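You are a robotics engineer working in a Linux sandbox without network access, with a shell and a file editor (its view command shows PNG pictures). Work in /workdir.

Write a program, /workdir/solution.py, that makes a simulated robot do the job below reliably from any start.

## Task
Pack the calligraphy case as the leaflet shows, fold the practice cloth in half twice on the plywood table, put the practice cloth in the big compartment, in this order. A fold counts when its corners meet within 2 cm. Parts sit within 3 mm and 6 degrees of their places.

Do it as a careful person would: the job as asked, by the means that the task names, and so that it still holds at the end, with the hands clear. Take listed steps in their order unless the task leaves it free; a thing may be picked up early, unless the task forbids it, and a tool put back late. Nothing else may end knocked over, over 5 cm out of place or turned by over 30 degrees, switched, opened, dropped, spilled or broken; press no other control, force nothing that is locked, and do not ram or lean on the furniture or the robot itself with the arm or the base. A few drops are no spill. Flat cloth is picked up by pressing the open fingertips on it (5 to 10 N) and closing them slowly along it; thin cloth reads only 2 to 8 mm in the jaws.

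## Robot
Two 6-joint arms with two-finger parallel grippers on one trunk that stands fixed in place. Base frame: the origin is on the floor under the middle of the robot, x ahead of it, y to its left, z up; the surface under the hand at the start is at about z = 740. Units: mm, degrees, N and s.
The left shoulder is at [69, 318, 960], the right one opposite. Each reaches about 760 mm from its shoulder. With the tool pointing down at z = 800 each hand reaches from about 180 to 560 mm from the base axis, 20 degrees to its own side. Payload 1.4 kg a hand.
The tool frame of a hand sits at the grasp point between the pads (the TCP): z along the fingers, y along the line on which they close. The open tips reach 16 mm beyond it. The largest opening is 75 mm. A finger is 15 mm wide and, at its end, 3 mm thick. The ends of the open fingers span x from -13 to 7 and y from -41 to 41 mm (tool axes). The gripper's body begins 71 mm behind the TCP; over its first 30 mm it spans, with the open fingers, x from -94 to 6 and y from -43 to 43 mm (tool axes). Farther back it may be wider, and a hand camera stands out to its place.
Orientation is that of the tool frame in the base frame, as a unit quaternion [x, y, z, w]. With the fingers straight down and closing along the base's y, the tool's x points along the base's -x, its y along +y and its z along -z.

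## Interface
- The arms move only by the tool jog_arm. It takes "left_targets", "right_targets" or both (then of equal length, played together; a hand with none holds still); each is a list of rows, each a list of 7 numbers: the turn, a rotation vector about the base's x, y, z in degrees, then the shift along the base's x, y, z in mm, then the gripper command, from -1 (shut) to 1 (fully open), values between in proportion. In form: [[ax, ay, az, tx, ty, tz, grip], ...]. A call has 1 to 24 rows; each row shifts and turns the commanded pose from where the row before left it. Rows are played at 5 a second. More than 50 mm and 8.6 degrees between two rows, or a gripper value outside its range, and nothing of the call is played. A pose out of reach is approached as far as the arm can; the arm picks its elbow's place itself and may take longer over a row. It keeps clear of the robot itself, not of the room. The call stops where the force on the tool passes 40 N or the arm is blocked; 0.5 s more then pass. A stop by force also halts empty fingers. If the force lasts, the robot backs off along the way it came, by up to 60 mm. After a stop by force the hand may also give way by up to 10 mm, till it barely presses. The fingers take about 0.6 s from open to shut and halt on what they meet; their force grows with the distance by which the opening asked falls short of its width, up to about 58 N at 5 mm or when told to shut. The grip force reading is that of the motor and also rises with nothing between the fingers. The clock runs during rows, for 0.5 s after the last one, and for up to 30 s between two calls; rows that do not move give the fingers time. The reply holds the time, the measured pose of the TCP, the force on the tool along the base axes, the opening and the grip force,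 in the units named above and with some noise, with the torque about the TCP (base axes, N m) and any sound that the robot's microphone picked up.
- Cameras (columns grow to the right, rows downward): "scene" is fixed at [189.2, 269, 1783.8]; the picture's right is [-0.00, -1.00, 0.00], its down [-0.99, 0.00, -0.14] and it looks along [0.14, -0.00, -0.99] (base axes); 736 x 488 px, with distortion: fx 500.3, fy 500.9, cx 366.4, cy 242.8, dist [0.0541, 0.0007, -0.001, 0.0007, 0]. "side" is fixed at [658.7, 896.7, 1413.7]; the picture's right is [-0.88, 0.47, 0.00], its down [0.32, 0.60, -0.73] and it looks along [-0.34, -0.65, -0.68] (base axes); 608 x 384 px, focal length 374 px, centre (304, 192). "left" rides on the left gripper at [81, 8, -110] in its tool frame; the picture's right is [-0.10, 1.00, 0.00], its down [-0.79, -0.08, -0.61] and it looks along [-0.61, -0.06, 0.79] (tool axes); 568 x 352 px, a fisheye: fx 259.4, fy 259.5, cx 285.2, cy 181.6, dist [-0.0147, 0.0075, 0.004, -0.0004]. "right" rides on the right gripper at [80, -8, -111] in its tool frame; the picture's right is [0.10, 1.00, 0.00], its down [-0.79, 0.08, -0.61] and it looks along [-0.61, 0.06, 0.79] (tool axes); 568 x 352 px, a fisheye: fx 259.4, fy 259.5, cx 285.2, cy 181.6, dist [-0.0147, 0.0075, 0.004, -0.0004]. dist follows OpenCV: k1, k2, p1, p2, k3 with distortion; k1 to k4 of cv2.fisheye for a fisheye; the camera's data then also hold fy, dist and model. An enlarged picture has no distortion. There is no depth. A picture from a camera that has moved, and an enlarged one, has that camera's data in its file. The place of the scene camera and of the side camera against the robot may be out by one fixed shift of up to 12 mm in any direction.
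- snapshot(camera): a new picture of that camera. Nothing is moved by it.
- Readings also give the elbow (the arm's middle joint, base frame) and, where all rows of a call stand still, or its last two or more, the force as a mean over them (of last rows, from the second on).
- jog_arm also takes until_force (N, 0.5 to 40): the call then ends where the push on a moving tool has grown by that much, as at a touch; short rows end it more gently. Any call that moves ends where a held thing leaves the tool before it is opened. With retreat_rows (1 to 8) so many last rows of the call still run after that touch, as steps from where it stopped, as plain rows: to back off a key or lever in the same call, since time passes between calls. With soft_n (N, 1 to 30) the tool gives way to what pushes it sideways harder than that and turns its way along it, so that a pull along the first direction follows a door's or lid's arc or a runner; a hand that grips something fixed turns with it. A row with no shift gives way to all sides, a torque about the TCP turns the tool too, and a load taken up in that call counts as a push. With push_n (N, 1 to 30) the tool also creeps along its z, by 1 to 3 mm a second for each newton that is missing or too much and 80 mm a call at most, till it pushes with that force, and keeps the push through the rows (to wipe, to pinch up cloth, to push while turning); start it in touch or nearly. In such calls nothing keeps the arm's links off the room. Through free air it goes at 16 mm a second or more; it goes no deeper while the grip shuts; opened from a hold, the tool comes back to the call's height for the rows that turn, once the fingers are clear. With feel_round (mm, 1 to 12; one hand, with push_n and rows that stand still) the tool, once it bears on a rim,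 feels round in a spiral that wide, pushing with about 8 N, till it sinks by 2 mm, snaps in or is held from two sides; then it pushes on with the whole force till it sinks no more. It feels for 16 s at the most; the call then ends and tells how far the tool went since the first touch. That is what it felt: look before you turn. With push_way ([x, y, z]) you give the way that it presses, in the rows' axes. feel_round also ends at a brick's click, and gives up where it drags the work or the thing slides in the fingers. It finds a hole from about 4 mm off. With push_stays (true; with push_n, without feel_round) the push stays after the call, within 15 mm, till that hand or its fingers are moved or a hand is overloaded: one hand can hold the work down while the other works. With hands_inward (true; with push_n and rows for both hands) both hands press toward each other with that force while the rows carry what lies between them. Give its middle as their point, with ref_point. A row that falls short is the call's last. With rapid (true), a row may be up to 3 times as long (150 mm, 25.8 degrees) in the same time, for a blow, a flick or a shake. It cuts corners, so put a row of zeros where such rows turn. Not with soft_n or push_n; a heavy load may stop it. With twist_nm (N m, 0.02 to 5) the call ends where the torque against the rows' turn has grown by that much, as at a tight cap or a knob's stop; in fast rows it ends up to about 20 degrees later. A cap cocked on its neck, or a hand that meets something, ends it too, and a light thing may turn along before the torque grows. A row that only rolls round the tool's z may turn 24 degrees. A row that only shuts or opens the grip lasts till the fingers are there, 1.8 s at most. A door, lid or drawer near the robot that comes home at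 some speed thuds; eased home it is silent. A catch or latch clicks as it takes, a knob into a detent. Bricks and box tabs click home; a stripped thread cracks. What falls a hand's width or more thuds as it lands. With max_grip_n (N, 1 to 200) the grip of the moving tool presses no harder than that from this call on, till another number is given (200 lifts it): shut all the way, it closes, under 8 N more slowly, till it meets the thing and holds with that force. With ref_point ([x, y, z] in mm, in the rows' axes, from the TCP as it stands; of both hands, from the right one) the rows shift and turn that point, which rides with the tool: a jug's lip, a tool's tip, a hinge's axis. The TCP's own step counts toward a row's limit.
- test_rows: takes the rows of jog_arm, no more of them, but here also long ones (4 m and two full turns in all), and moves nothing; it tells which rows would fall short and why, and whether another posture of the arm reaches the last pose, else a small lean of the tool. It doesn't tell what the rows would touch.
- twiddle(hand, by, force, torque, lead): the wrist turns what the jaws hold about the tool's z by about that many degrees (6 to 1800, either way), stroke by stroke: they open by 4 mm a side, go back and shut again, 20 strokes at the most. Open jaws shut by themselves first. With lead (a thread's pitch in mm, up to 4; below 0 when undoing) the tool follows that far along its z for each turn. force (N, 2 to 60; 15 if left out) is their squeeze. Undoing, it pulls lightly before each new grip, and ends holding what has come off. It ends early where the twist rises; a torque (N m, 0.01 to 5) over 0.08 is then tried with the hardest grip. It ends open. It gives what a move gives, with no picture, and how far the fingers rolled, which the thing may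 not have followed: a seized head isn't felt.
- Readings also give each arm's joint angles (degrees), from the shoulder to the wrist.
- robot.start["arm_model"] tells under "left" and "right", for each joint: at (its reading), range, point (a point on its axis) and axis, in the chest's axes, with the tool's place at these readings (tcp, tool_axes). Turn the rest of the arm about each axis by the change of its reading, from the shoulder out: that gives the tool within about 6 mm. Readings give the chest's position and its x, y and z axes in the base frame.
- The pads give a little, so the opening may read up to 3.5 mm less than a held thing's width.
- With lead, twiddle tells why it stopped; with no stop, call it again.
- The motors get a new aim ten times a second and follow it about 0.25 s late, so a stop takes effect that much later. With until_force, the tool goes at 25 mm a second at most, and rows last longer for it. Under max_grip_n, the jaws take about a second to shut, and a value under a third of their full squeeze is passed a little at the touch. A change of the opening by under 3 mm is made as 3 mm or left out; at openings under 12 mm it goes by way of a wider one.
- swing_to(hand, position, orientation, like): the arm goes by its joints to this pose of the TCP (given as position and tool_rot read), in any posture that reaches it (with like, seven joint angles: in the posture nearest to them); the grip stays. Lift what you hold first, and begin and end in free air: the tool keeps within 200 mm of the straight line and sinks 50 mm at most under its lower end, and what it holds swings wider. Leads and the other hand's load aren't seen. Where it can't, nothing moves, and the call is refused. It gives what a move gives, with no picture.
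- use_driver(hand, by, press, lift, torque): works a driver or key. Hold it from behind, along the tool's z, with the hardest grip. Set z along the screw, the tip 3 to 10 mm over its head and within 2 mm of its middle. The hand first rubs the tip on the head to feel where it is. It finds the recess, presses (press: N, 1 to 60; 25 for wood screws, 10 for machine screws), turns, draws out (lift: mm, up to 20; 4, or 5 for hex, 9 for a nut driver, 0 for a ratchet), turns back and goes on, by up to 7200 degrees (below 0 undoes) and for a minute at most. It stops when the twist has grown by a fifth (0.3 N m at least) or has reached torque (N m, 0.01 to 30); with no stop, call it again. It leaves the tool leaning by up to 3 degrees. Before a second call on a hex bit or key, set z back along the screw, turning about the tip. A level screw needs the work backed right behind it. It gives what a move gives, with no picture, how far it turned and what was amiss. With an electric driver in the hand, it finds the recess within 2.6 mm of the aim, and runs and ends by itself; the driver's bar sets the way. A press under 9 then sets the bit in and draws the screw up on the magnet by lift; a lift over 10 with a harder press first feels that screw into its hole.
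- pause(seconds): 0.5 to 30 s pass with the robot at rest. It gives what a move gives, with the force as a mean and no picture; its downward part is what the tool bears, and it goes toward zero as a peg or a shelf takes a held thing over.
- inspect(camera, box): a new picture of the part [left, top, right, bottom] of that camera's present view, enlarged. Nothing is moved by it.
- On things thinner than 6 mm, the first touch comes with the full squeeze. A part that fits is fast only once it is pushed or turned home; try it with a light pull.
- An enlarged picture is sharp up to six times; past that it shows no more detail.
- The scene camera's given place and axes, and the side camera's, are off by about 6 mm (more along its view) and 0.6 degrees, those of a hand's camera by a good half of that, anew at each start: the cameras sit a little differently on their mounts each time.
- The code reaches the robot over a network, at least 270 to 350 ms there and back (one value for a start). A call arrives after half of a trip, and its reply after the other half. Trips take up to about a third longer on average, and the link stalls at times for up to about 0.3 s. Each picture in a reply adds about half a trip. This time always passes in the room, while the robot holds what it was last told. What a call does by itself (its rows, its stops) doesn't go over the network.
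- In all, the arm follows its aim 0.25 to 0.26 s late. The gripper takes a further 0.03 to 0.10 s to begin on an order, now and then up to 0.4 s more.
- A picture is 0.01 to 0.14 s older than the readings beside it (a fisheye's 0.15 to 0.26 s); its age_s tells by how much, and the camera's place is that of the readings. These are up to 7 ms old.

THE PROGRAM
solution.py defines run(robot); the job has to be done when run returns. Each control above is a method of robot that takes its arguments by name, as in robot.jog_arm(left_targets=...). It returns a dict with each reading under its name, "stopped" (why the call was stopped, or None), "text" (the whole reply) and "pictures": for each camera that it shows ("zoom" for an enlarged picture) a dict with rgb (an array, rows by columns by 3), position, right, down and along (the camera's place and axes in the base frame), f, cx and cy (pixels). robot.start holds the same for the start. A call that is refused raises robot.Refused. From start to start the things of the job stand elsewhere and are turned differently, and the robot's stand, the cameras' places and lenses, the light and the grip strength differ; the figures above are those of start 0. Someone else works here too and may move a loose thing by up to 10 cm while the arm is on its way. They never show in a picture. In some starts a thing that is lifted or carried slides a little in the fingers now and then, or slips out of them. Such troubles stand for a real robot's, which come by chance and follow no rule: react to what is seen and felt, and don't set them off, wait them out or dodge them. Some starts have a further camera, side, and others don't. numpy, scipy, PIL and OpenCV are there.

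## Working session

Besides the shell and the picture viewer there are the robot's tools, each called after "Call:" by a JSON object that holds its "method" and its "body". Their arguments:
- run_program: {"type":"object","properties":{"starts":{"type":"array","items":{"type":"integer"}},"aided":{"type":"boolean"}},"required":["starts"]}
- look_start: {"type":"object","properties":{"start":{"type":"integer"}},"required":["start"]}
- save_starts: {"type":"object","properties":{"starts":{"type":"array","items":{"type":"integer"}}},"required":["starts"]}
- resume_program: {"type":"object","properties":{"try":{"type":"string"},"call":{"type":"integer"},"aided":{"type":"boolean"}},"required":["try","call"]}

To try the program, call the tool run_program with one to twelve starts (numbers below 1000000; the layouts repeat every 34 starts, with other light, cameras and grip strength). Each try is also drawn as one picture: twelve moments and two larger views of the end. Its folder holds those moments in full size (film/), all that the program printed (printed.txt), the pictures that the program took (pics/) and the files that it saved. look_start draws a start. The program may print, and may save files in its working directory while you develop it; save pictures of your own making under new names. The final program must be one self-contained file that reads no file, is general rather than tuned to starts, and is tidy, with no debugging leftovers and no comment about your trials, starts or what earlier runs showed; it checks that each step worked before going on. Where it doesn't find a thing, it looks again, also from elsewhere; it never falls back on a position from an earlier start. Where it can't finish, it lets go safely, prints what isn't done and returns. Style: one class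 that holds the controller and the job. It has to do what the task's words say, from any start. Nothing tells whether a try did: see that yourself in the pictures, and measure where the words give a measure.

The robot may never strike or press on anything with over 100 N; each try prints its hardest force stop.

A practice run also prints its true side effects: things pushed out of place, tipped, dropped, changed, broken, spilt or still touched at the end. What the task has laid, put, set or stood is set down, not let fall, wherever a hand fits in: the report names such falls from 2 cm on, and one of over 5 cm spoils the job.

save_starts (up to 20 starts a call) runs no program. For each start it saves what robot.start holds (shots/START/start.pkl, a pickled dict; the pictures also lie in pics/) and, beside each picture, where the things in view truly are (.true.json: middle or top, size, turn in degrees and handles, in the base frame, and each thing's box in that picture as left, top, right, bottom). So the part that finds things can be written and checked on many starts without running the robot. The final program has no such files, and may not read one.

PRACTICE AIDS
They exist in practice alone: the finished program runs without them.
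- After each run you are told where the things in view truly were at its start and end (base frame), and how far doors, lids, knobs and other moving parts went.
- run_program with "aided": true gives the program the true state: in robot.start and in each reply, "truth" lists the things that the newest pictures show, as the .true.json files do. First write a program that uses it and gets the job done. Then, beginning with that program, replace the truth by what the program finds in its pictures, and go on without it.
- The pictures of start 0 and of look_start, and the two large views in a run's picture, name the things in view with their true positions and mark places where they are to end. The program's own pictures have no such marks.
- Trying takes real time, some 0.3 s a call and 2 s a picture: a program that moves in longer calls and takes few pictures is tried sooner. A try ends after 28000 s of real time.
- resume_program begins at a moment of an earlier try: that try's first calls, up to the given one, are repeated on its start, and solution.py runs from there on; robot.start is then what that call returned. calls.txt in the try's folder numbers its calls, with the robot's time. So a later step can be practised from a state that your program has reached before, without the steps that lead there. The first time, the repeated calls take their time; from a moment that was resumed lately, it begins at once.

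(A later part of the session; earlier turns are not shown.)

```bash
cd /workdir; cat src/10_geometry.py src/40_control.py
```

```text
"""Pack the calligraphy case, fold the practice cloth twice and lay it in the big compartment.

The scene camera defines the world, with the table top at z = TABLE. Each arm is calibrated
against that world from what its own camera sees, and stays so through a Kalman filter. Things are
measured by fitting the edges of their solid models to the pictures. The left hand brings each part
to the big compartment, where the right hand takes it over and seats it. Both hands fold the cloth.

Units are mm, degrees and N. Poses are 4 x 4 matrices; most helpers also take stacks of them.
"""
from contextlib import suppress
from types import SimpleNamespace as Record

import cv2
import numpy as np
from scipy.spatial import ConvexHull
from scipy.spatial.transform import Rotation

cv2.setNumThreads(1)

X, Y, Z = 0, 1, 2
TABLE = 740.0
UP = np.array([0.0, 0.0, 1.0])


# ---------------------------------------------------------------------------------------- geometry

def norm(v):
    return np.linalg.norm(v, axis=-1)


def unit(v):
    return v / np.maximum(norm(v), 1e-9)[..., None]


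def turn(axis, angle):
    a = np.radians(np.asarray(angle, float))
    T = np.broadcast_to(np.eye(4), a.shape + (4, 4)).copy()
    i, j = (axis + 1) % 3, (axis + 2) % 3
    T[..., i, i] = T[..., j, j] = np.cos(a)
    T[..., j, i], T[..., i, j] = np.sin(a), -np.sin(a)
    return T


def shift(p):
    p = np.asarray(p, float)
    T = np.broadcast_to(np.eye(4), p.shape[:-1] + (4, 4)).copy()
    T[..., :3, 3] = p
    return T


def lift(height):
    return shift(np.multiply.outer(height, UP))


def origin(T):
    return T[..., :3, 3]


def inverse(T):
    out = np.broadcast_to(np.eye(4), T.shape).copy()
    out[..., :3, :3] = np.swapaxes(T[..., :3, :3], -1, -2)
    out[..., :3, 3] = -np.einsum('...ji,...j->...i', T[..., :3, :3], origin(T))
    return out


def apply(T, points):
    """One point or an array of points, carried by one pose or by each of a stack."""
    points = np.asarray(points, float)
    offset = origin(T) if points.ndim == 1 else origin(T)[..., None, :]
    return points @ np.swapaxes(T[..., :3, :3], -1, -2) + offset


def twist(v):
    """The pose of a rotation vector followed by a shift."""
    T = shift(v[3:])
    T[:3, :3] = Rotation.from_rotvec(v[:3], degrees=True).as_matrix()
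    return T


def untwist(T):
    turned = Rotation.from_matrix(T[..., :3, :3]).as_rotvec(degrees=True)
    return np.concatenate([turned, origin(T)], -1)


def heading(v):
    return np.degrees(np.arctan2(v[..., 1], v[..., 0]))


def angle_between(a, b):
    return np.degrees(np.arccos(np.clip((unit(a) * unit(b)).sum(-1), -1, 1)))


def grid(*axes):
    """All combinations of the given values, one array for each argument."""
    return [a.ravel() for a in np.meshgrid(*axes, indexing='ij')]


# -------------------------------------------------------------------------------------- kinematics

SIDE = {'left': 1, 'right': -1}
DOWN = turn(Y, 180)
JOINT_AXES = (Z, Y, Y, Y, X, Z)
LINKS = ((20, 0, 0), (0, 0, 264), (245, 0, 60), (0, 0, -74), (0, 0, 0))
WRIST = np.array([-44.0, 0.0, -166.3])
JOINT_LOW = np.array([-135.0, -84, -64, -173, -82, -113])
JOINT_HIGH = np.array([135.0, 113, 81, -7, 82, 113])
PARKED = np.array([75.0, 10, 0, -12, 0, 0])

# How far a command must lead a joint to move it against its friction, backward and forward, and
# the stiffness of the joints in N m a radian.
LEADS = np.array([[-0.35, -1.27, -0.9, -0.72, -0.72, -0.7], [0.35, 0.93, 0.66, 0.72, 0.72, 0.7]])
STIFFNESS = np.array([80.0, 80, 80, 10, 10, 10])

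# An arm's errors, six numbers each: joint offsets, their local part, bending under the hand's
# weight, backlash, the place of the shoulder and the place of the tool.
OFFSET, LOCAL, BEND, LASH, BASE, TOOL = (slice(k, k + 6) for k in range(0, 36, 6))
ERROR_MEAN = np.r_[np.zeros(12), 0, 0, 0, 0.65, 0.65, 0, -0.18, -0.1, -0.03, -0.2, -0.2, -0.45,
                   np.zeros(12)]
ERROR_SPREAD = np.r_[1, 1.5, 1.5, 2.5, 2, 2, 0.08, 0.1, 0.1, 0.2, 0.2, 0.25,
                     0, 0.05, 0.05, 0.25, 0.3, 0, 0.04, 0.05, 0.05, 0.1, 0.1, 0.2,
                     0.7, 0.9, 0.3, 9, 6, 5, 0.4, 0.4, 0.4, 2, 2, 4]


def shoulder(hand):
    return np.array([60.0, 300.0 * SIDE[hand], 960.0])


def chain(hand, q):
    """The frames of the six joints and of the tool."""
    frames = [shift(shoulder(hand)) @ turn(Z, q[..., 0])]
    for j, link in enumerate(LINKS, 1):
        frames.append(frames[-1] @ shift(link) @ turn(JOINT_AXES[j], q[..., j]))
    return frames + [frames[-1] @ DOWN @ shift(-WRIST)]


def forward(hand, q):
    return chain(hand, q)[-1]


def backward(hand, T):
    """The joint angles of a tool pose, with the elbow up; NaN out of reach."""
    wrist = apply(T, WRIST) - shoulder(hand)
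    azimuth = heading(wrist)
    M = turn(Z, -azimuth) @ T @ DOWN
    sway = np.arcsin(np.clip(-M[..., 1, 2], -1, 1))
    pitch = np.arctan2(M[..., 0, 2], M[..., 2, 2])
    roll = np.arctan2(M[..., 1, 0], M[..., 1, 1])
    out = norm(wrist[..., :2]) - 20 + 74 * np.sin(pitch)
    up = wrist[..., 2] + 74 * np.cos(pitch)
    upper, fore, span = 264.0, np.hypot(245, 60), np.hypot(out, up)
    with np.errstate(invalid='ignore'):
        rise = np.arccos((upper ** 2 + span ** 2 - fore ** 2) / (2 * upper * span))
        bend = np.arccos((upper ** 2 + fore ** 2 - span ** 2) / (2 * upper * fore))
    q1 = np.pi / 2 - np.arctan2(up, out) - rise
    q2 = np.pi / 2 + np.arctan2(60, 245) - bend
    return np.degrees(np.stack([np.radians(azimuth), q1, q2, pitch - q1 - q2, sway, roll], -1))


def levers(hand, q, point):
    """How far a point in tool axes rises for a radian of each joint."""
    frames = chain(hand, q)
    point = apply(frames[-1], point)
    return np.stack([np.cross(F[..., :3, axis], point - origin(F))[..., 2]
                     for F, axis in zip(frames, JOINT_AXES)], -1)


def joint_errors(hand, q, errors):
    """What the links' true angles differ from the readings by, backlash aside."""
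    return errors[OFFSET] + errors[LOCAL] - errors[BEND] * levers(hand, q, WRIST + 75 * UP) / 100


def stand(hand, errors):
    return shift(shoulder(hand)) @ twist(errors[BASE]) @ shift(-shoulder(hand))


def true_pose(hand, links, errors):
    """Where the tool truly is at these true angles of the links."""
    return stand(hand, errors) @ forward(hand, links) @ twist(errors[TOOL])


def true_links(hand, T, errors):
    return backward(hand, inverse(stand(hand, errors)) @ T @ inverse(twist(errors[TOOL])))


def hand_pose(position, yaw=0, tilt=0):
    """The tool turned by yaw from closing along y, its fingers tilted away from its camera."""
    return shift(position) @ turn(Z, yaw) @ turn(Y, -np.asarray(tilt, float)) @ DOWN


class Job:
    """The controller of the robot and the job that it does."""

    def __init__(self, robot):
        self.robot = robot
        self.random = np.random.default_rng(0)
        self.arms = {hand: self.new_arm(hand) for hand in SIDE}
        self.overhead = Record(pose=camera_pose(robot.start['pictures']['scene']))
        self.whites = {}
        self.case, self.board, self.rails, self.leaflet = (
            Record(shape=shape, pose=None) for shape in (CASE, BOARD, RAILS, LEAFLET))
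        self.trunk = Record(shape=TRUNK, pose=np.eye(4))
        self.table = None
        self.parts = make_parts()

    # ---------------------------------------------------------------------------------------- arms

    def new_arm(self, hand):
        start = self.robot.start
        pose = self.read_pose(start, hand)
        mount = inverse(pose) @ camera_pose(start['pictures'][hand])
        return Record(command=pose, q=backward(hand, pose), slack=np.zeros(6), grip=1.0,
                      gap=start[hand + '_finger_gap'], errors=ERROR_MEAN.copy(),
                      doubt=np.diag(ERROR_SPREAD ** 2), leads=LEADS.copy(), given_mount=mount,
                      mount=mount, held=None, hold=None, astray=False)

    @staticmethod
    def read_pose(reply, hand):
        T = shift(reply[hand + '_position'])
        T[:3, :3] = Rotation.from_quat(reply[hand + '_tool_rot']).as_matrix()
        return T

    def links(self, hand, errors=None):
        """The true angles of an arm's links."""
        arm = self.arms[hand]
        errors = arm.errors if errors is None else errors
        return arm.q + joint_errors(hand, arm.q, errors) + errors[LASH] * arm.slack

    def tool(self, hand):
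        return true_pose(hand, self.links(hand), self.arms[hand].errors)

    def readings_for(self, hand, links):
        errors = self.arms[hand].errors
        return links - joint_errors(hand, links - joint_errors(hand, links, errors), errors)

    def reach_margin(self, hand, T):
        """Degrees left to the nearest joint limit at these tool poses; negative out of reach."""
        errors = self.arms[hand].errors
        q = true_links(hand, T, errors) - errors[OFFSET]
        return np.nan_to_num(np.minimum(q - JOINT_LOW, JOINT_HIGH - q).min(-1), nan=-90.0)

    def note(self, reply):
        """Take over the readings of a reply. The local calibration fades with the way gone."""
        for hand, arm in self.arms.items():
            q = backward(hand, self.read_pose(reply, hand))
            gone = q - arm.q
            arm.q, arm.gap = q, reply[hand + '_finger_gap']
            kept = np.ones(36)
            kept[LOCAL] = np.exp(-norm(gone) / 50 - min(norm(gone), 1) / 12)
            arm.errors = arm.errors * kept
            arm.doubt = arm.doubt * np.outer(kept, kept) + np.diag((1 - kept ** 2) * ERROR_SPREAD ** 2)
        return reply

    def swing(self, hand, T):
        """Go through free air to a pose as it is read; this also fixes the commanded pose."""
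        arm = self.arms[hand]
        before = arm.q
        self.note(self.robot.swing_to(hand=hand, position=origin(T).tolist(),
                                      orientation=Rotation.from_matrix(T[:3, :3]).as_quat().tolist()))
        arm.command, arm.astray = T, False
        arm.slack = np.clip(arm.slack + (arm.q - before) / 0.25, -1, 1)

    @staticmethod
    def rows(start, poses, grip):
        before = np.concatenate([start[None], poses[:-1]])
        return np.c_[untwist(poses @ inverse(before))[:, :3], origin(poses) - origin(before),
                     np.broadcast_to(grip, len(poses))]

    def send(self, commands, grips=None, **options):
        """Play commanded poses, a row each, for one hand or both. False if they fell short.

        A stop makes the measured poses the commanded ones, for both arms.
        """
        rows = {hand: self.rows(self.arms[hand].command, poses, (grips or {}).get(hand, self.arms[hand].grip))
                for hand, poses in commands.items()}
        count = len(next(iter(commands.values())))
        for part in np.array_split(np.arange(count), -(-count // 24)):
            reply = self.note(self.robot.jog_arm(
                **{hand + '_targets': rows[hand][part].tolist() for hand in rows}, **options))
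            short = 'out of reach' in reply['text']
            for hand, arm in self.arms.items():
                if hand in rows:
                    arm.command, arm.grip = commands[hand][part[-1]], float(rows[hand][part[-1], 6])
                    arm.astray |= short or 'push_n' in options
                if reply['stopped'] or short and hand in rows:
                    arm.command = forward(hand, arm.q)
            if reply['stopped'] or short:
                return False
        return True

    def allowed(self, hand, T):
        """Whether the robot would let the tool go to a pose; it keeps well clear of its own body."""
        arm = self.arms[hand]
        aim = self.readings_for(hand, true_links(hand, shift((-4, 0, 0)) @ T, arm.errors))
        if np.isnan(aim).any():
            return True
        poses = forward(hand, np.linspace(backward(hand, arm.command), aim, 7)[1:])
        reply = self.robot.test_rows(**{hand + '_targets': self.rows(arm.command, poses, arm.grip).tolist()})
        return "robot's body" not in reply['text']

    def move(self, paths, pace=30.0, grips=None, learn=False):
        """Take one hand or both through true tool poses, by at most pace mm a row.

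        Each joint's command leads it by its friction and by what the load makes it sag, so that it
        arrives where it should. Slow moves through free air can teach the leads.
        """
        ways, counts = {}, 1
        for hand, path in paths.items():
            way = true_links(hand, np.reshape(path, (-1, 4, 4)), self.arms[hand].errors)
            if self.reach_margin(hand, np.reshape(path, (-1, 4, 4))).min() < -2.5:
                raise RuntimeError(f'a pose is out of the {hand} arm\'s reach')
            ways[hand] = way = np.vstack([self.links(hand), way])
            poses = forward(hand, way)
            steps = untwist(inverse(poses[:-1]) @ poses[1:])
            need = np.max([norm(steps[:, 3:]), 5 * norm(steps[:, :3]),
                           4 * np.abs(np.diff(way, axis=0)).max(1)], 0)
            counts = np.maximum(counts, np.ceil(need / pace).astype(int))
        aims = {}
        for hand, way in ways.items():
            arm = self.arms[hand]
            links = np.vstack([np.linspace(a, b, n + 1)[1:] for a, b, n in zip(way, way[1:], counts)])
            sense, offsets = np.zeros(6), []
            for leg in np.diff(way, axis=0):
                sense = np.where(np.abs(leg) > 0.04, np.sign(leg), sense)
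                arm.slack = np.where(sense == 0, arm.slack, sense)
                lead = (arm.leads[0] * (1 - sense) + arm.leads[1] * (1 + sense)) / 2
                offsets.append(lead - arm.errors[LASH] * arm.slack)
            aim = self.readings_for(hand, links) + np.repeat(offsets, counts, 0)
            if arm.held:
                torque = arm.held.mass * 9.81 * levers(hand, links, origin(arm.hold)) / 1000
                aim += np.degrees(torque / STIFFNESS)
            aim = np.clip(aim, JOINT_LOW + 0.3, JOINT_HIGH - 0.3)
            aims[hand] = np.vstack([backward(hand, arm.command), aim, aim[-1]])
        done = self.send(self.within_row_limits(aims), grips)
        for hand, way in ways.items():
            leg, short = way[-1] - way[-2], np.clip(way[-1] - self.links(hand), -0.6, 0.6)
            if done and learn:
                leads = self.arms[hand].leads + 0.35 * short * np.array([leg < -0.3, leg > 0.3])
                self.arms[hand].leads = LEADS * np.clip(leads / LEADS, 0.5, 1.7)
        return done

    @staticmethod
    def within_row_limits(aims):
        """Commanded poses along joint angles, with every step that is too long for a row halved."""
        while True:
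            poses = {hand: forward(hand, q) for hand, q in aims.items()}
            steps = np.array([untwist(inverse(T[:-1]) @ T[1:]) for T in poses.values()])
            long = np.flatnonzero(((norm(steps[..., :3]) > 8.4) | (norm(steps[..., 3:]) > 49)).any(0))
            if not len(long):
                return {hand: T[1:] for hand, T in poses.items()}
            aims = {hand: np.insert(q, long + 1, (q[long] + q[long + 1]) / 2, 0)
                    for hand, q in aims.items()}

    def set_gap(self, hand, gap, rows=1, **options):
        """Open or shut the fingers to a gap, over so many rows, with the arm at rest."""
        arm = self.arms[hand]
        grips = np.linspace(arm.grip, np.clip(gap / 37.5 - 1, -1, 1), rows + 1)[1:]
        return self.send({hand: np.repeat(arm.command[None], rows, 0)}, {hand: grips}, **options)

    def bodies(self, but=None):
        """The things whose places are known."""
        things = [self.case, self.board, self.rails, *self.parts]
        return [thing for thing in things if thing.pose is not None and thing is not but]

    def obstacles(self, but=None):
        return widened(height_field([*self.bodies(but), self.leaflet, self.trunk]), 2)

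    def raised(self, hand, T, height):
        """The pose that much higher, and tilted or drawn inward where the arm needs that."""
        bearing = turn(Z, heading(origin(T) - shoulder(hand)))
        lean, inward = grid(np.arange(-30, 61, 2), (0, 0.3, 0.6))
        poses = (shift(origin(T)) @ bearing @ shift(height * np.c_[-inward, 0 * lean, 1 + 0 * lean])
                 @ turn(Y, -lean) @ inverse(bearing) @ shift(-origin(T)) @ T)
        cost = np.abs(lean) + 60 * inward - 100 * np.minimum(self.reach_margin(hand, poses), 2.5)
        return poses[cost.argmin()]

    def route(self, hand, T):
        """The lowest and straightest way to a pose that keeps the hand and its load clear."""
        arm, here = self.arms[hand], self.tool(hand)
        field = self.obstacles(arm.held)
        points = hand_points(arm.gap, 75 - arm.gap)[0]
        if arm.held:
            points = np.vstack([points, apply(arm.hold, arm.held.skin[:300])])
        best = (-np.inf, None)
        for rise, inward in sorted(zip(*grid(np.arange(0, 200, 10), (0, 50, 100, 150))), key=sum):
            level = min(here[2, 3], T[2, 3]) + rise
            path = [self.raised(hand, E, level - E[2, 3]) if level > E[2, 3] else E for E in (here, T)]
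            if inward:
                middle = true_pose(hand, true_links(hand, np.array(path), arm.errors).mean(0), arm.errors)
                path.insert(1, shift(inward * unit((shoulder(hand) - origin(middle)) * (1, 1, 0))) @ middle)
            if self.reach_margin(hand, np.array(path)).min() > -2:
                links = true_links(hand, np.array(path), arm.errors)
                way = np.linspace(links[:-1], links[1:], 24).reshape(-1, 6)
                room = headroom(field, apply(true_pose(hand, way, arm.errors), points)).min()
                if room > best[0] + 3 or room > 16:
                    best = room, path
                if room > 16:
                    break
        return [*(best[1] or []), T]

    def travel(self, hand, T, gap=None):
        """Go to a pose through free air. If the command has gone astray, fix it on arrival."""
        arm = self.arms[hand]
        grips = None if gap is None else {hand: min(gap / 37.5 - 1, 1)}
        done = self.move({hand: self.route(hand, T)}, 24 if arm.held else 36, grips)
        if done and (arm.astray or norm(origin(self.tool(hand) - T)) > 9):
            with suppress(self.robot.Refused):
                self.swing(hand, forward(hand, arm.q))
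        return done

    def park(self, hand, bearing=PARKED[0]):
        """Take an arm out of the way, to its own side."""
        q = np.r_[SIDE[hand] * bearing, PARKED[1:]]
        arm = self.arms[hand]
        if np.abs(arm.q - q)[1:4].max() > 8 or SIDE[hand] * arm.q[0] < bearing - 8:
            self.travel(hand, true_pose(hand, q, arm.errors))

    # ------------------------------------------------------------------------------------- cameras

    def white(self, camera, picture):
        if camera not in self.whites:
            self.whites[camera] = white_point(picture['rgb'])
        return self.whites[camera]

    def scene_view(self, centre=None, width=None):
        """A picture from above: all of it, or enlarged so that it spans width mm about a point."""
        if centre is None:
            picture = self.robot.snapshot(camera='scene')['pictures']['scene']
            return make_view(picture, self.overhead, white=self.white('scene', picture))
        lens = self.robot.start['pictures']['scene']
        size = np.array(lens['rgb'].shape[1::-1], float)
        seen = apply(inverse(self.overhead.pose), centre)
        box = size * np.clip(width * lens['f'] / seen[2] / size[0], 1 / 6, 1)
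        corner = np.clip(pixels(lens, seen) - box / 2, 0, size - box)
        reply = self.robot.inspect(camera='scene', box=np.r_[corner, corner + box].astype(int).tolist())
        picture = reply['pictures']['zoom']
        given = inverse(camera_pose(lens)) @ camera_pose(picture)
        return make_view(picture, self.overhead, given, self.whites['scene'])

    def hand_view(self, hand):
        """A picture from a hand at rest, on a carrier that stands for the tool."""
        arm = self.arms[hand]
        for _ in range(4):
            picture = self.robot.snapshot(camera=hand)['pictures'][hand]
            pose = camera_pose(picture) @ inverse(arm.given_mount)
            crept = norm(origin(pose) - origin(forward(hand, arm.q)))
            arm.q = backward(hand, pose)
            if crept < 1.0:
                break
        return make_view(picture, Record(pose=self.tool(hand)), arm.mount, self.white(hand, picture),
                         [gripper_blocker(arm.gap)])

    def tool_doubt(self, hand):
        """How the tool's pose varies with the arm's errors, and the covariance that results."""
        arm = self.arms[hand]
        back = inverse(self.tool(hand))
        varied = [true_pose(hand, self.links(hand, e), e) for e in arm.errors + 0.01 * np.eye(36)]
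        slope = untwist(back @ np.array(varied)).T / 0.01
        return slope, slope @ arm.doubt @ slope.T + np.diag([0.02] * 3 + [0.05] * 3) ** 2

    def localise(self, hand, view, landmarks, others=()):
        """Find the tool's pose from the landmarks in its picture and calibrate the arm with it."""
        arm, tool = self.arms[hand], view.carrier
        slope, doubt = self.tool_doubt(hand)
        expected, best = tool.pose, None
        spread = np.sqrt(np.diag(doubt))
        blur = view.picture['f'] * (np.radians(spread[:3].max()) + spread[3:].max() / 250)
        span = float(np.clip(2 * blur, 4, 30))
        for attempt in range(16 if span > 10 else 4):
            scatter = self.random.multivariate_normal(np.zeros(6), doubt) * min(attempt, 2) * 0.6
            tool.pose = expected @ twist(scatter)
            if span > 10 or attempt:
                u, v = np.degrees(best_slide(view, landmarks, max(span, 10), others) / view.picture['f'])
                tool.pose = tool.pose @ view.mount @ twist([v, -u, 0, 0, 0, 0]) @ inverse(view.mount)
            reaches = [r for r in (10, 7, 5) if r < span or attempt] + [4, 3, 2]
            fit = align([view], landmarks, [unknown(tool, doubt, expected)], reaches, others, 6)
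            fit.met, fit.pose = fit.share @ fit.count / max(fit.count.sum(), 1), tool.pose
            if best is None or fit.met > best.met:
                best = fit
            if best.met > 0.75:
                break
        found = best.met > 0.6 and best.count.sum() > 40
        if found:
            gain = arm.doubt @ slope.T
            weight = best.information @ np.linalg.inv(np.eye(6) + doubt @ best.information)
            arm.errors = arm.errors + gain @ np.linalg.solve(doubt, untwist(inverse(expected) @ best.pose))
            left = arm.doubt - gain @ weight @ gain.T
            arm.doubt = (left + left.T) / 2
        tool.pose = self.tool(hand)
        return found

    def find_mount(self, hand, picture):
        """Fit the camera's place on the hand to the outline of the fingers."""
        arm = self.arms[hand]
        fingers = Record(shape=finger_outline(arm.gap), pose=np.eye(4))
        camera = Record(pose=None)
        view, best = make_view(picture, camera), (0, arm.mount)
        for depth in (0, 3, -3):
            camera.pose = arm.given_mount @ lift(depth)
            slide = best_slide(view, [fingers], 16, spacing=3) * 115 / picture['f']
            camera.pose = camera.pose @ shift([*-slide, 0])
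            prior = unknown(camera, [0.3] * 3 + [3] * 3, arm.given_mount)
            fit = align([view], [fingers], [prior], [6, 4, 3, 2, 2], spacing=2)
            best = max(best, (fit.share[0], camera.pose), key=lambda pair: pair[0])
        arm.mount = best[1]
        return best[0]

    # --------------------------------------------------------------------------- case, board, arms

    def find_furniture(self):
        """Locate the case and the board; their known sizes also set the scene camera right."""
        flat = [1e-3, 1e-3, 3, 20, 20, 1e-3]
        given = self.overhead.pose
        for _ in range(3):
            whole = self.scene_view()
            self.case.pose = find_slab(whole, 240, 366, 24, lambda rgb: tints(rgb)[..., 0])
            self.board.pose = find_slab(whole, 330, 240, BOARD_TOP, lambda rgb: tints(rgb) @ (-1, 1, 0))
            bodies = [self.case, self.board]
            unknowns = [unknown(body, flat) for body in bodies]
            unknowns.append(unknown(self.overhead, [0.5, 0.5, 0.4, 4, 4, 8], given))
            align([whole], bodies, unknowns, [4, 3, 2, 2], spacing=3)
            views = [self.scene_view(origin(body.pose), 600) for body in bodies]
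            fit = align(views, bodies, unknowns, [4, 3, 2, 2], spacing=3)
            if fit.share.min() > 0.55:
                self.rails.pose = self.board.pose
                self.leaflet.pose = find_leaflet(whole, self.case)
                self.table = find_table(whole)
                return whole
        raise RuntimeError('the case or the parts board was not found')

    def landmarks(self):
        return [self.case, self.board]

    def gaze(self, hand, target, height, swivel=0.0, tilt=10.0):
        """A tool pose at a height over the table, with the camera looking toward the target."""
        yaw = heading(target - shoulder(hand))
        for back in range(0, 400, 20):
            place = apply(turn(Z, yaw), (-back, 0, 0)) + (*target[:2], TABLE + height)
            T = hand_pose(place, yaw + swivel, tilt)
            if self.reach_margin(hand, T) > 4:
                break
        return T

    def calibrate(self, hand):
        """Show the case to an arm's camera from several poses, then the board to the left one."""
        side, case, board = SIDE[hand], self.case.pose, self.board.pose
        stops = [(apply(case, (-40, 60 * side, 0)), 190, 0, 10),
                 (apply(case, (-60, 40 + 90 * side, 0)), 140, 40 * side, 25),
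                 (apply(case, (-30, 70 + 130 * side, 0)), 130, -30 * side, 0)]
        if hand == 'left':
            stops += [(apply(board, (-30, -60, 0)), 190, 0, 10), (apply(board, (0, 0, 0)), 160, 40, 25)]
        found = 0
        for number, stop in enumerate(stops):
            self.swing(hand, self.gaze(hand, *stop))
            self.note(self.robot.pause(seconds=1.0))
            view = self.hand_view(hand)
            if not number:
                self.find_mount(hand, view.picture)
                view.mount = self.arms[hand].mount
            found += self.localise(hand, view, self.landmarks(), self.bodies())
        if found < 2:
            raise RuntimeError(f'the {hand} camera does not recognise the case')
```

```bash
cd /workdir; cat src/50_find.py src/60_parts.py
```

```text
    def prepare(self):
        for hand in SIDE:
            self.swing(hand, forward(hand, PARKED * [SIDE[hand], 1, 1, 1, 1, 1]))
        self.survey()
        for hand in ('right', 'left'):
            self.calibrate(hand)
            self.park(hand, 20)

    # ------------------------------------------------------------------------------- finding parts

    def look(self, hand):
        """A picture from a hand, set right by the case and the board, and whether those were seen."""
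        arm, view = self.arms[hand], self.hand_view(hand)
        if arm.held:
            arm.held.pose = self.tool(hand) @ arm.hold
        view.placed = self.localise(hand, view, self.landmarks(), self.bodies())
        if arm.held:
            arm.held.pose = self.tool(hand) @ arm.hold
        return view

    def search(self, part, view, enlarge):
        """Seek a part all over the table in a picture; its pose is None if it is not there."""
        others = self.bodies(part)
        field, blanked = height_field(others), [*others, self.leaflet]
        ranked = sorted((guesses(part, view, spot, part.radius, 3, field, blanked)[0]
                         for spot in colour_spots(part, view, self.table, blanked)),
                        key=lambda guess: -guess.score)
        best, tried = Record(merit=0.65, pose=None), []
        for guess in ranked:
            spot = origin(guess.pose)
            if guess.score > 0.15 and best.merit < 1 and all(norm(spot - old) > 15 for old in tried):
                tried.append(spot)
                close = self.scene_view(spot, 240 + 1.5 * part.radius) if enlarge else view
                best = max(best, recognise(part, close, spot, 12, field, others), key=lambda f: f.merit)
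        part.pose = best.pose

    def survey(self):
        """Find the furniture and the loose parts from above."""
        for hand in SIDE:
            if self.table is not None:
                self.park(hand)
        before = self.case.pose
        whole = self.find_furniture()
        loose = [part for part in self.parts
                 if not part.packed and all(part is not arm.held for arm in self.arms.values())]
        for part in self.parts:
            if part.packed:
                part.pose = self.case.pose @ inverse(before) @ part.pose
        for part in loose:
            part.pose = None
        for part in loose:
            self.search(part, whole, True)

    def seek(self, part):
        """Look for a lost part from above, then through the hands' cameras."""
        self.survey()
        spots = [('left', self.board, (0, 0, 0)), ('right', self.case, (0, -60, 0)),
                 ('left', self.board, (0, -260, 0)), ('right', self.case, (0, 180, 0)),
                 ('left', self.board, (-120, 100, 0)), ('left', self.board, (160, 60, 0))]
        for hand, body, spot in spots:
            if part.pose is None:
                self.take_turn(hand)
                self.travel(hand, self.gaze(hand, apply(body.pose, spot), 170, tilt=-5), 75)
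                self.search(part, self.look(hand), False)
        if part.pose is None:
            raise RuntimeError(f'the {part.name} was not found')

    def inspect_part(self, hand, part):
        """Measure a resting part from close by. False, and no pose, if it is not about there."""
        view, others = self.look(hand), self.bodies(part)
        fit = recognise(part, view, origin(part.pose), 15, height_field(others), others, part.pose)
        if fit.merit < 0.6:
            part.pose = None
        return view

    # -------------------------------------------------------------------------------- planning moves

    def seats(self, part):
        """Every pose in which the part would be packed."""
        base = self.case.pose if part.base is None else squared(part.base.pose, UP)
        packed = [other for other in self.parts if other.packed and other.name == part.name]
        spins = turn(Z, np.arange(0, 360, 360 / (part.symmetry or 12)))
        return np.array([base @ seat @ spin for seat in part.seats for spin in spins
                         if all(norm(origin(base @ seat) - origin(o.pose)) > 20
                                for o in packed if o is not part)])

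    def misfit(self, part, pose):
        """The seat nearest to a pose, how far the pose is beside it at most, and how far above."""
        seats = self.seats(part)
        if not part.symmetry:
            seats = seats[:1] @ turn(Z, heading((inverse(seats[0]) @ pose)[:3, 0]))
        points = part.shape.points[part.shape.points[:, 2] < 12 - part.height / 2 + 0.1]
        off = apply(pose, points) - apply(seats, points)
        k = norm(off).max(1).argmin()
        return Record(seat=seats[k], beside=norm(off[k, :, :2]).max(), above=off[k, :, 2].max())

    def stops(self, part, field):
        """Free, level places where the part can be set down on its way, and what each costs."""
        floors = [(self.case.pose @ shift(COMPARTMENT + (x, y, 0)), 0)
                  for x in (-65, 0, 65) for y in (-35, 0, 40)]
        if len(part.stances) > 1:
            floors += [(self.board.pose @ shift((x, y, BOARD_TOP)), 5)
                       for x, y in ((-110, -60), (-20, -60), (70, -60), (110, 40))]
        poses, costs = [], []
        for floor, cost in floors:
            for number, stance in enumerate(part.stances):
                depth = apply(stance, part.shape.points)[:, 2].min()
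                for yaw in range(0, 360, 30):
                    poses.append(floor @ turn(Z, yaw) @ lift(-depth) @ stance)
                    costs.append(cost + 5 * number)
        poses = np.array(poses)
        free = headroom(widened(field, 8), apply(poses, part.skin[::3])).min(1) > -1
        return poses[free], np.array(costs, float)[free]

    def strain(self, hand, T, spans, field):
        """What it costs to open or close the fingers at tool poses; infinite where it cannot be."""
        tilt = angle_between(T[..., :3, 2], -UP)
        spans = np.broadcast_to(np.ceil(spans), tilt.shape)
        margin, room = np.full(tilt.shape, -1.0), np.full(tilt.shape, -1.0)
        near = (tilt < 66) & (spans < 67)
        margin[near] = np.minimum(self.reach_margin(hand, T[near]),
                                  self.reach_margin(hand, lift(14) @ T[near]))
        for span in np.unique(spans[margin > 2]):
            points, keep_off = hand_points(span, 10)
            chosen = np.argwhere((margin > 2) & (spans == span))
            for chunk in np.array_split(chosen, 1 + len(chosen) // 2000):
                index = tuple(chunk.T)
                room[index] = (headroom(field, apply(T[index], points)) - keep_off).min(1)
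        cost = 0.1 + (tilt / 12) ** 2 + np.maximum(0, 10 - margin) + 2 * np.maximum(0, 2 - room)
        return np.where(room > 0, cost, np.inf)

    def ways_askew(self, part, hand, onward, field):
        """A few ways to take a part that no square grasp suits, with their costs."""
        ways = []
        for grasp, cost in zip(part.grasps, onward):
            T = part.pose @ grasp.pose
            if np.isfinite(cost) and T[2, 2] < -0.5 and abs(T[2, 1]) < 0.5:
                poses, costs = askew(part, grasp)
                costs = costs + cost + self.strain(hand, poses, grasp.width, field)
                ways += [(c, pose, grasp) for c, pose in zip(costs, poses) if np.isfinite(c)]
        found = []
        for cost, pose, grasp in sorted(ways, key=lambda way: way[0]):
            entry = straddled(part, grasp, pose)
            if entry and np.isfinite(self.strain(hand, part.pose @ entry.pose[None], entry.span, field)):
                found.append(Record(cost=cost, hand=hand, grasp=grasp, entry=entry))
            if len(found) == 30:
                break
        return found

    def plan(self, part):
        """The first grasp on the cheapest way to the part's seat, by way of stops where needed."""
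        field = self.obstacles(part)
        stops, tolls = self.stops(part, field)
        seats = lift(part.drop) @ self.seats(part)
        poses = np.concatenate([stops, seats, part.pose[None]])
        holds, spans, prices = (np.array([getattr(grasp, key) for grasp in part.grasps])
                                for key in ('pose', 'span', 'cost'))
        strains = {hand: self.strain(hand, poses[:, None] @ holds, spans, field) + prices
                   for hand in SIDE}
        strains['left'][len(stops):-1] = np.inf
        strains['right'][len(stops):-1] *= np.where(prices < 10, 4, np.inf)
        to_go = np.r_[np.full(len(stops), np.inf), np.zeros(len(seats))]
        for _ in range(4):
            onward = {hand: (strain[:-1] + to_go[:, None]).min(0) for hand, strain in strains.items()}
            totals = np.array([strains[hand] + onward[hand] for hand in SIDE])
            to_go[:len(stops)] = totals[:, :len(stops)].min((0, 2)) + tolls + 25
        ways = [Record(cost=cost, hand=hand, grasp=grasp, entry=grasp)
                for hand, costs in zip(SIDE, totals[:, -1])
                for grasp, cost in zip(part.grasps, costs) if np.isfinite(cost)]
        if len(ways) < 3:
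            for hand in SIDE:
                ways += self.ways_askew(part, hand, onward[hand] + prices + 10, field)
        for way in sorted(ways, key=lambda way: way.cost + 12 * part.missed.count((way.hand, id(way.grasp)))):
            if self.allowed(way.hand, part.pose @ way.entry.pose):
                return Record(**vars(way), source=part.pose, to_go=to_go, stops=len(stops),
                              places=inverse(self.case.pose) @ poses[:-1])
        raise RuntimeError(f'no hand can take the {part.name} where it lies')

    def destination(self, part, plan):
        """The best place for the part as the hand now holds it, and whether that is its seat."""
        places, field = self.case.pose @ plan.places, self.obstacles(part)
        for hold, slack in ((inverse(self.arms[plan.hand].hold), 1.5), (plan.grasp.pose, 0)):
            costs = self.strain(plan.hand, lift(slack) @ places @ hold, plan.grasp.width, field)
            costs[plan.stops:] *= np.inf if plan.hand == 'left' or plan.grasp.cost >= 10 else 4
            costs += np.minimum(plan.to_go, 1000)
            for k in np.argsort(costs)[:np.isfinite(costs).sum()]:
                if self.allowed(plan.hand, places[k] @ hold):
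                    return places[k], k >= plan.stops
        return plan.source, False

    def opening(self, T, width, field):
        """The widest gap, of a few, with which the fingers fit round the part at this tool pose."""
        for extra in (24, 18, 14):
            points, keep_off = hand_points(width, extra + 2)
            if width + extra <= 75 and (headroom(field, apply(lift(1.5) @ T, points)) > keep_off).all():
                return width + extra
        return min(width + 10, 75)

    # -------------------------------------------------------------------------------- handling parts

    def take_turn(self, hand):
        self.park('left' if hand == 'right' else 'right', 20)

    def run_up(self, hand, T, above):
        """A pose about at one above another, from which every joint has some way to go."""
        errors = self.arms[hand].errors
        links, start = true_links(hand, np.array([T, above]), errors)
        way = np.nan_to_num(start - links)
        way = np.where(way < 0, -1, 1) * np.maximum(np.abs(way), (0.6, 0.6, 0.6, 0.8, 0.8, 1.0))
        return true_pose(hand, links + way, errors)

    def measure_hold(self, hand, view, resting=False):
        """Fit the pose of the held part in the hand. False if it is not seen there.

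        A brush's pitch hardly shows, and does not count: it pivots level as it is laid down.
        """
        arm = self.arms[hand]
        part, tool = arm.held, self.tool(hand)
        others, expected, fits = self.bodies(part), tool @ arm.hold, []
        pitches, loose = ((0,), 0.02) if part.drop else ((0, 12, -12), 1)
        for spread, slips in ((0.5, [(0, 0)]), (4, grid(pitches, (0, 1)))):
            for pitch, slide in np.reshape(slips, (2, -1)).T:
                part.pose = tool @ turn(Y, pitch) @ arm.hold
                doubt = doubt_about(part.pose, tool, [0.7, 3 * spread * loose, 0.7, spread, 0.4, spread])
                if resting:
                    floor = doubt_about(part.pose, shift(origin(part.pose)), [99, 99, 99, 99, 99, 0.4])
                    spreads = [1, (2 + spread) * loose, 1.5, 1 + spread, 0.6, 1 + spread]
                    doubt = doubt_about(part.pose, tool, spreads)
                    doubt = np.linalg.inv(np.linalg.inv(doubt) + np.linalg.inv(floor))
                if slide:
                    steps = project(view, origin(part.pose) + np.array([tool[:3, 0], 0 * UP]))
                    way = steps[0] - steps[1]
                    slid = best_slide(view, [part], 24, others, 4) @ way / (way @ way)
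                    part.pose = shift(slid * tool[:3, 0]) @ part.pose
                reaches = [9, 6, 4, 3, 2] if spread > 1 else [5, 3, 2]
                fit = align([view], [part], [unknown(part, doubt, expected)], reaches, others, 3)
                fits.append(Record(edges=fit.share[0] - 0.06 * len(fits[:1]), pose=part.pose))
            if fits[0].edges > 0.8:
                break
        best = max(fits, key=lambda fit: fit.edges)
        part.pose = best.pose if best.edges > 0.4 else expected
        arm.hold = inverse(tool) @ part.pose
        return best.edges > 0.4

    def holds(self, hand, width):
        return width - 5 < self.arms[hand].gap < width + 4

    def pick(self, part, plan):
        """Take up a part. False if it was not as planned, and the hand is empty."""
        hand, grasp, entry = plan.hand, plan.grasp, plan.entry
        arm, field = self.arms[hand], self.obstacles(part)
        self.take_turn(hand)
        if not self.travel(hand, self.raised(hand, part.pose @ entry.pose, HOVER), max(entry.span + 14, 45)):
            part.missed.append((hand, id(grasp)))
            return False
        self.inspect_part(hand, part)
        if part.pose is None:
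            return False
        part.pose = nearest_twin(part, part.pose, plan.source)
        T, change = part.pose @ entry.pose, untwist(inverse(plan.source) @ part.pose)
        if (norm(change[:3]) > 12 or norm(change[3:]) > 10
                or np.isinf(self.strain(hand, lift(0.7) @ T[None], entry.span, field))):
            return False
        gap, outward = self.opening(T, entry.span, field), unit(UP - T[2, 1] * T[:3, 1])
        above = shift(headroom_needed(part, T) * outward) @ T
        if self.reach_margin(hand, above) < 1:
            above = lift(14) @ T
        for _ in range(3):
            self.move({hand: [self.run_up(hand, above, lift(10) @ above), above]}, 6,
                      {hand: gap / 37.5 - 1}, learn=True)
            if norm(origin(self.tool(hand) - above)[:2]) < (gap - entry.span) / 6:
                break
        self.move({hand: T}, 6)
        if self.tool(hand)[2, 3] > T[2, 3] + 1.2:
            self.move({hand: T}, 6)
        if norm(origin(self.tool(hand) - T)) < 5:
            self.set_gap(hand, grasp.width - 1, 3 if entry is grasp else 8)
            self.set_gap(hand, 0, 2)
        rolled = part.shape.polished and (arm.gap > 16.6) != (grasp.width > 17)
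        if rolled or not self.holds(hand, grasp.width):
            if self.holds(hand, grasp.width):
                part.pose = part.pose @ turn(X, 90)
            else:
                part.missed.append((hand, id(grasp)))
            self.release(hand, gap)
            self.inspect_part(hand, part)
            return False
        hold = inverse(self.tool(hand)) @ part.pose
        hold = squared(hold, np.array([0.0, 1, 0]), hold[:3, :3] @ grasp.pose[:3, 1])
        arm.held, arm.hold = part, shift((0, -apply(hold, origin(grasp.pose))[1], 0)) @ hold
        self.measure_hold(hand, self.look(hand), resting=entry is grasp)
        return True

    def release(self, hand, gap):
        """Open the fingers to a gap and lift the hand clear."""
        arm = self.arms[hand]
        if arm.held:
            arm.held.pose = self.tool(hand) @ arm.hold
        arm.grip, arm.held = max(arm.grip, (arm.gap - 4) / 37.5 - 1), None
        self.set_gap(hand, gap, 4)
        here = self.tool(hand)
        self.move({hand: [self.raised(hand, here, height) for height in (12, HOVER + 10)]}, 10)

    def set_down(self, hand, T):
        """Lower the held part onto a floor, with the tool at this pose."""
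        for _ in range(2):
            if not self.move({hand: [self.run_up(hand, lift(7) @ T, lift(17) @ T), lift(7) @ T]}, 7, learn=True):
                return
            if norm(origin(self.tool(hand) - T) - 7 * UP) < 3:
                break
        for depth in (1.5, 3, 5):
            if not self.move({hand: lift(-depth) @ T}, 3) or self.tool(hand)[2, 3] < T[2, 3] + 1:
                return

    def aim(self, hand, part, seat):
        """The turns of shoulder and wrist that put the held part on its pocket's rim, centred.

        Also gives how many mm a degree of each joint moves the part.
        """
        arm = self.arms[hand]
        links = self.links(hand) + np.vstack([np.zeros(6), 0.1 * np.eye(6)])
        poses = inverse(seat) @ true_pose(hand, links, arm.errors) @ arm.hold
        foot = part.height / 2 * UP
        miss = np.c_[apply(poses, -foot) + foot - part.depth * UP,
                     part.radius * poses[:, 1, 0] if part.symmetry else links[:, 5] - links[0, 5]]
        slope, turns, used = (miss[1:] - miss[0]) / 0.1, np.zeros(6), [1, 3, 4, 5]
        turns[used] = np.linalg.solve(slope[used].T, -miss[0])
        return turns, norm(slope)

    def insert(self, hand, part):
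        """Line the held part up over its seat and lower it in. False if it did not go in.

        The joints stick and slip, so the fewer move, the better the aim: the wrist alone lines
        the part up, and the shoulder alone takes it past the rim.
        """
        arm, shoulder_only = self.arms[hand], np.eye(6)[1]
        for _ in range(5):
            seat = self.misfit(part, part.pose).seat
            T = lift(part.depth) @ seat @ inverse(arm.hold)
            if self.reach_margin(hand, T) < 1:
                return False
            links = true_links(hand, T, arm.errors)
            per_mm = shoulder_only * np.degrees(1 / levers(hand, links, origin(arm.hold))[1])
            T = true_pose(hand, links + 6.5 * per_mm, arm.errors)
            path = [self.run_up(hand, T, lift(10) @ T), T]
            for nudge in range(9):
                if not self.move({hand: path}, 5, learn=True):
                    return False
                view = self.look(hand)
                if not view.placed or not self.measure_hold(hand, view):
                    return False
                turns, reach = self.aim(hand, part, seat)
                wrong = np.abs(turns) * reach > (0.8 if part.drop else 0.4) + 0.04 * nudge
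                lost = abs(turns[1] / per_mm[1] + 6.5) > 6
                wrong[1] = False
                if lost or not wrong.any():
                    break
                end = self.links(hand) + turns * wrong
                start = end - np.sign(turns) * wrong * np.maximum(np.abs(turns), 0.6)
                path = true_pose(hand, np.array([start, end]), arm.errors)
            if lost or np.abs(turns * reach)[3:].max() > 1.6:
                continue
            past_rim = true_pose(hand, self.links(hand) + turns * shoulder_only - 2.5 * per_mm, arm.errors)
            if not self.move({hand: [past_rim, lift(part.drop - 2) @ seat @ inverse(arm.hold)]}, 3):
                return False
            self.measure_hold(hand, self.look(hand))
            fit = self.misfit(part, part.pose)
            if fit.above < part.drop + 2.5 and fit.beside < 2.4:
                return True
        return False

    def carry(self, part, plan):
        """Bring the held part to its seat or to a stop on the way, and let go of it there."""
        hand, arm, width = plan.hand, self.arms[plan.hand], plan.grasp.width
        self.move({hand: [self.raised(hand, self.tool(hand), height) for height in (8, HOVER)]}, 8)
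        for _ in range(4):
            if not self.holds(hand, width):
                break
            place, final = self.destination(part, plan)
            hover = self.raised(hand, place @ inverse(arm.hold), HOVER - 10 + final * part.depth)
            if not self.travel(hand, hover):
                continue
            view = self.look(hand)
            if not view.placed:
                self.survey()
                continue
            self.measure_hold(hand, view)
            if self.reach_margin(hand, place @ inverse(arm.hold)) < 1:
                continue
            if not final:
                self.set_down(hand, place @ inverse(arm.hold))
            elif not self.insert(hand, part):
                plan.to_go[plan.stops:] += 40
                self.move({hand: self.raised(hand, self.tool(hand), 20)}, 8)
                continue
            if self.holds(hand, width):
                self.release(hand, self.opening(self.tool(hand), width, self.obstacles(part)))
                part.pose = self.misfit(part, part.pose).seat if final else part.pose
                self.inspect_part(hand, part)
                return
        if self.holds(hand, width):
            raise RuntimeError(f'the {part.name} could not be set down')
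        self.release(hand, 75)
        part.pose = None

    def pack(self, part):
        for _ in range(12):
            if part.pose is None:
                self.seek(part)
            fit = self.misfit(part, part.pose)
            part.packed = fit.beside < 2.8 and fit.above < 2.5
            if part.packed:
                return
            plan = self.plan(part)
            if self.pick(part, plan):
                self.carry(part, plan)
        raise RuntimeError(f'the {part.name} would not go into its place')
```

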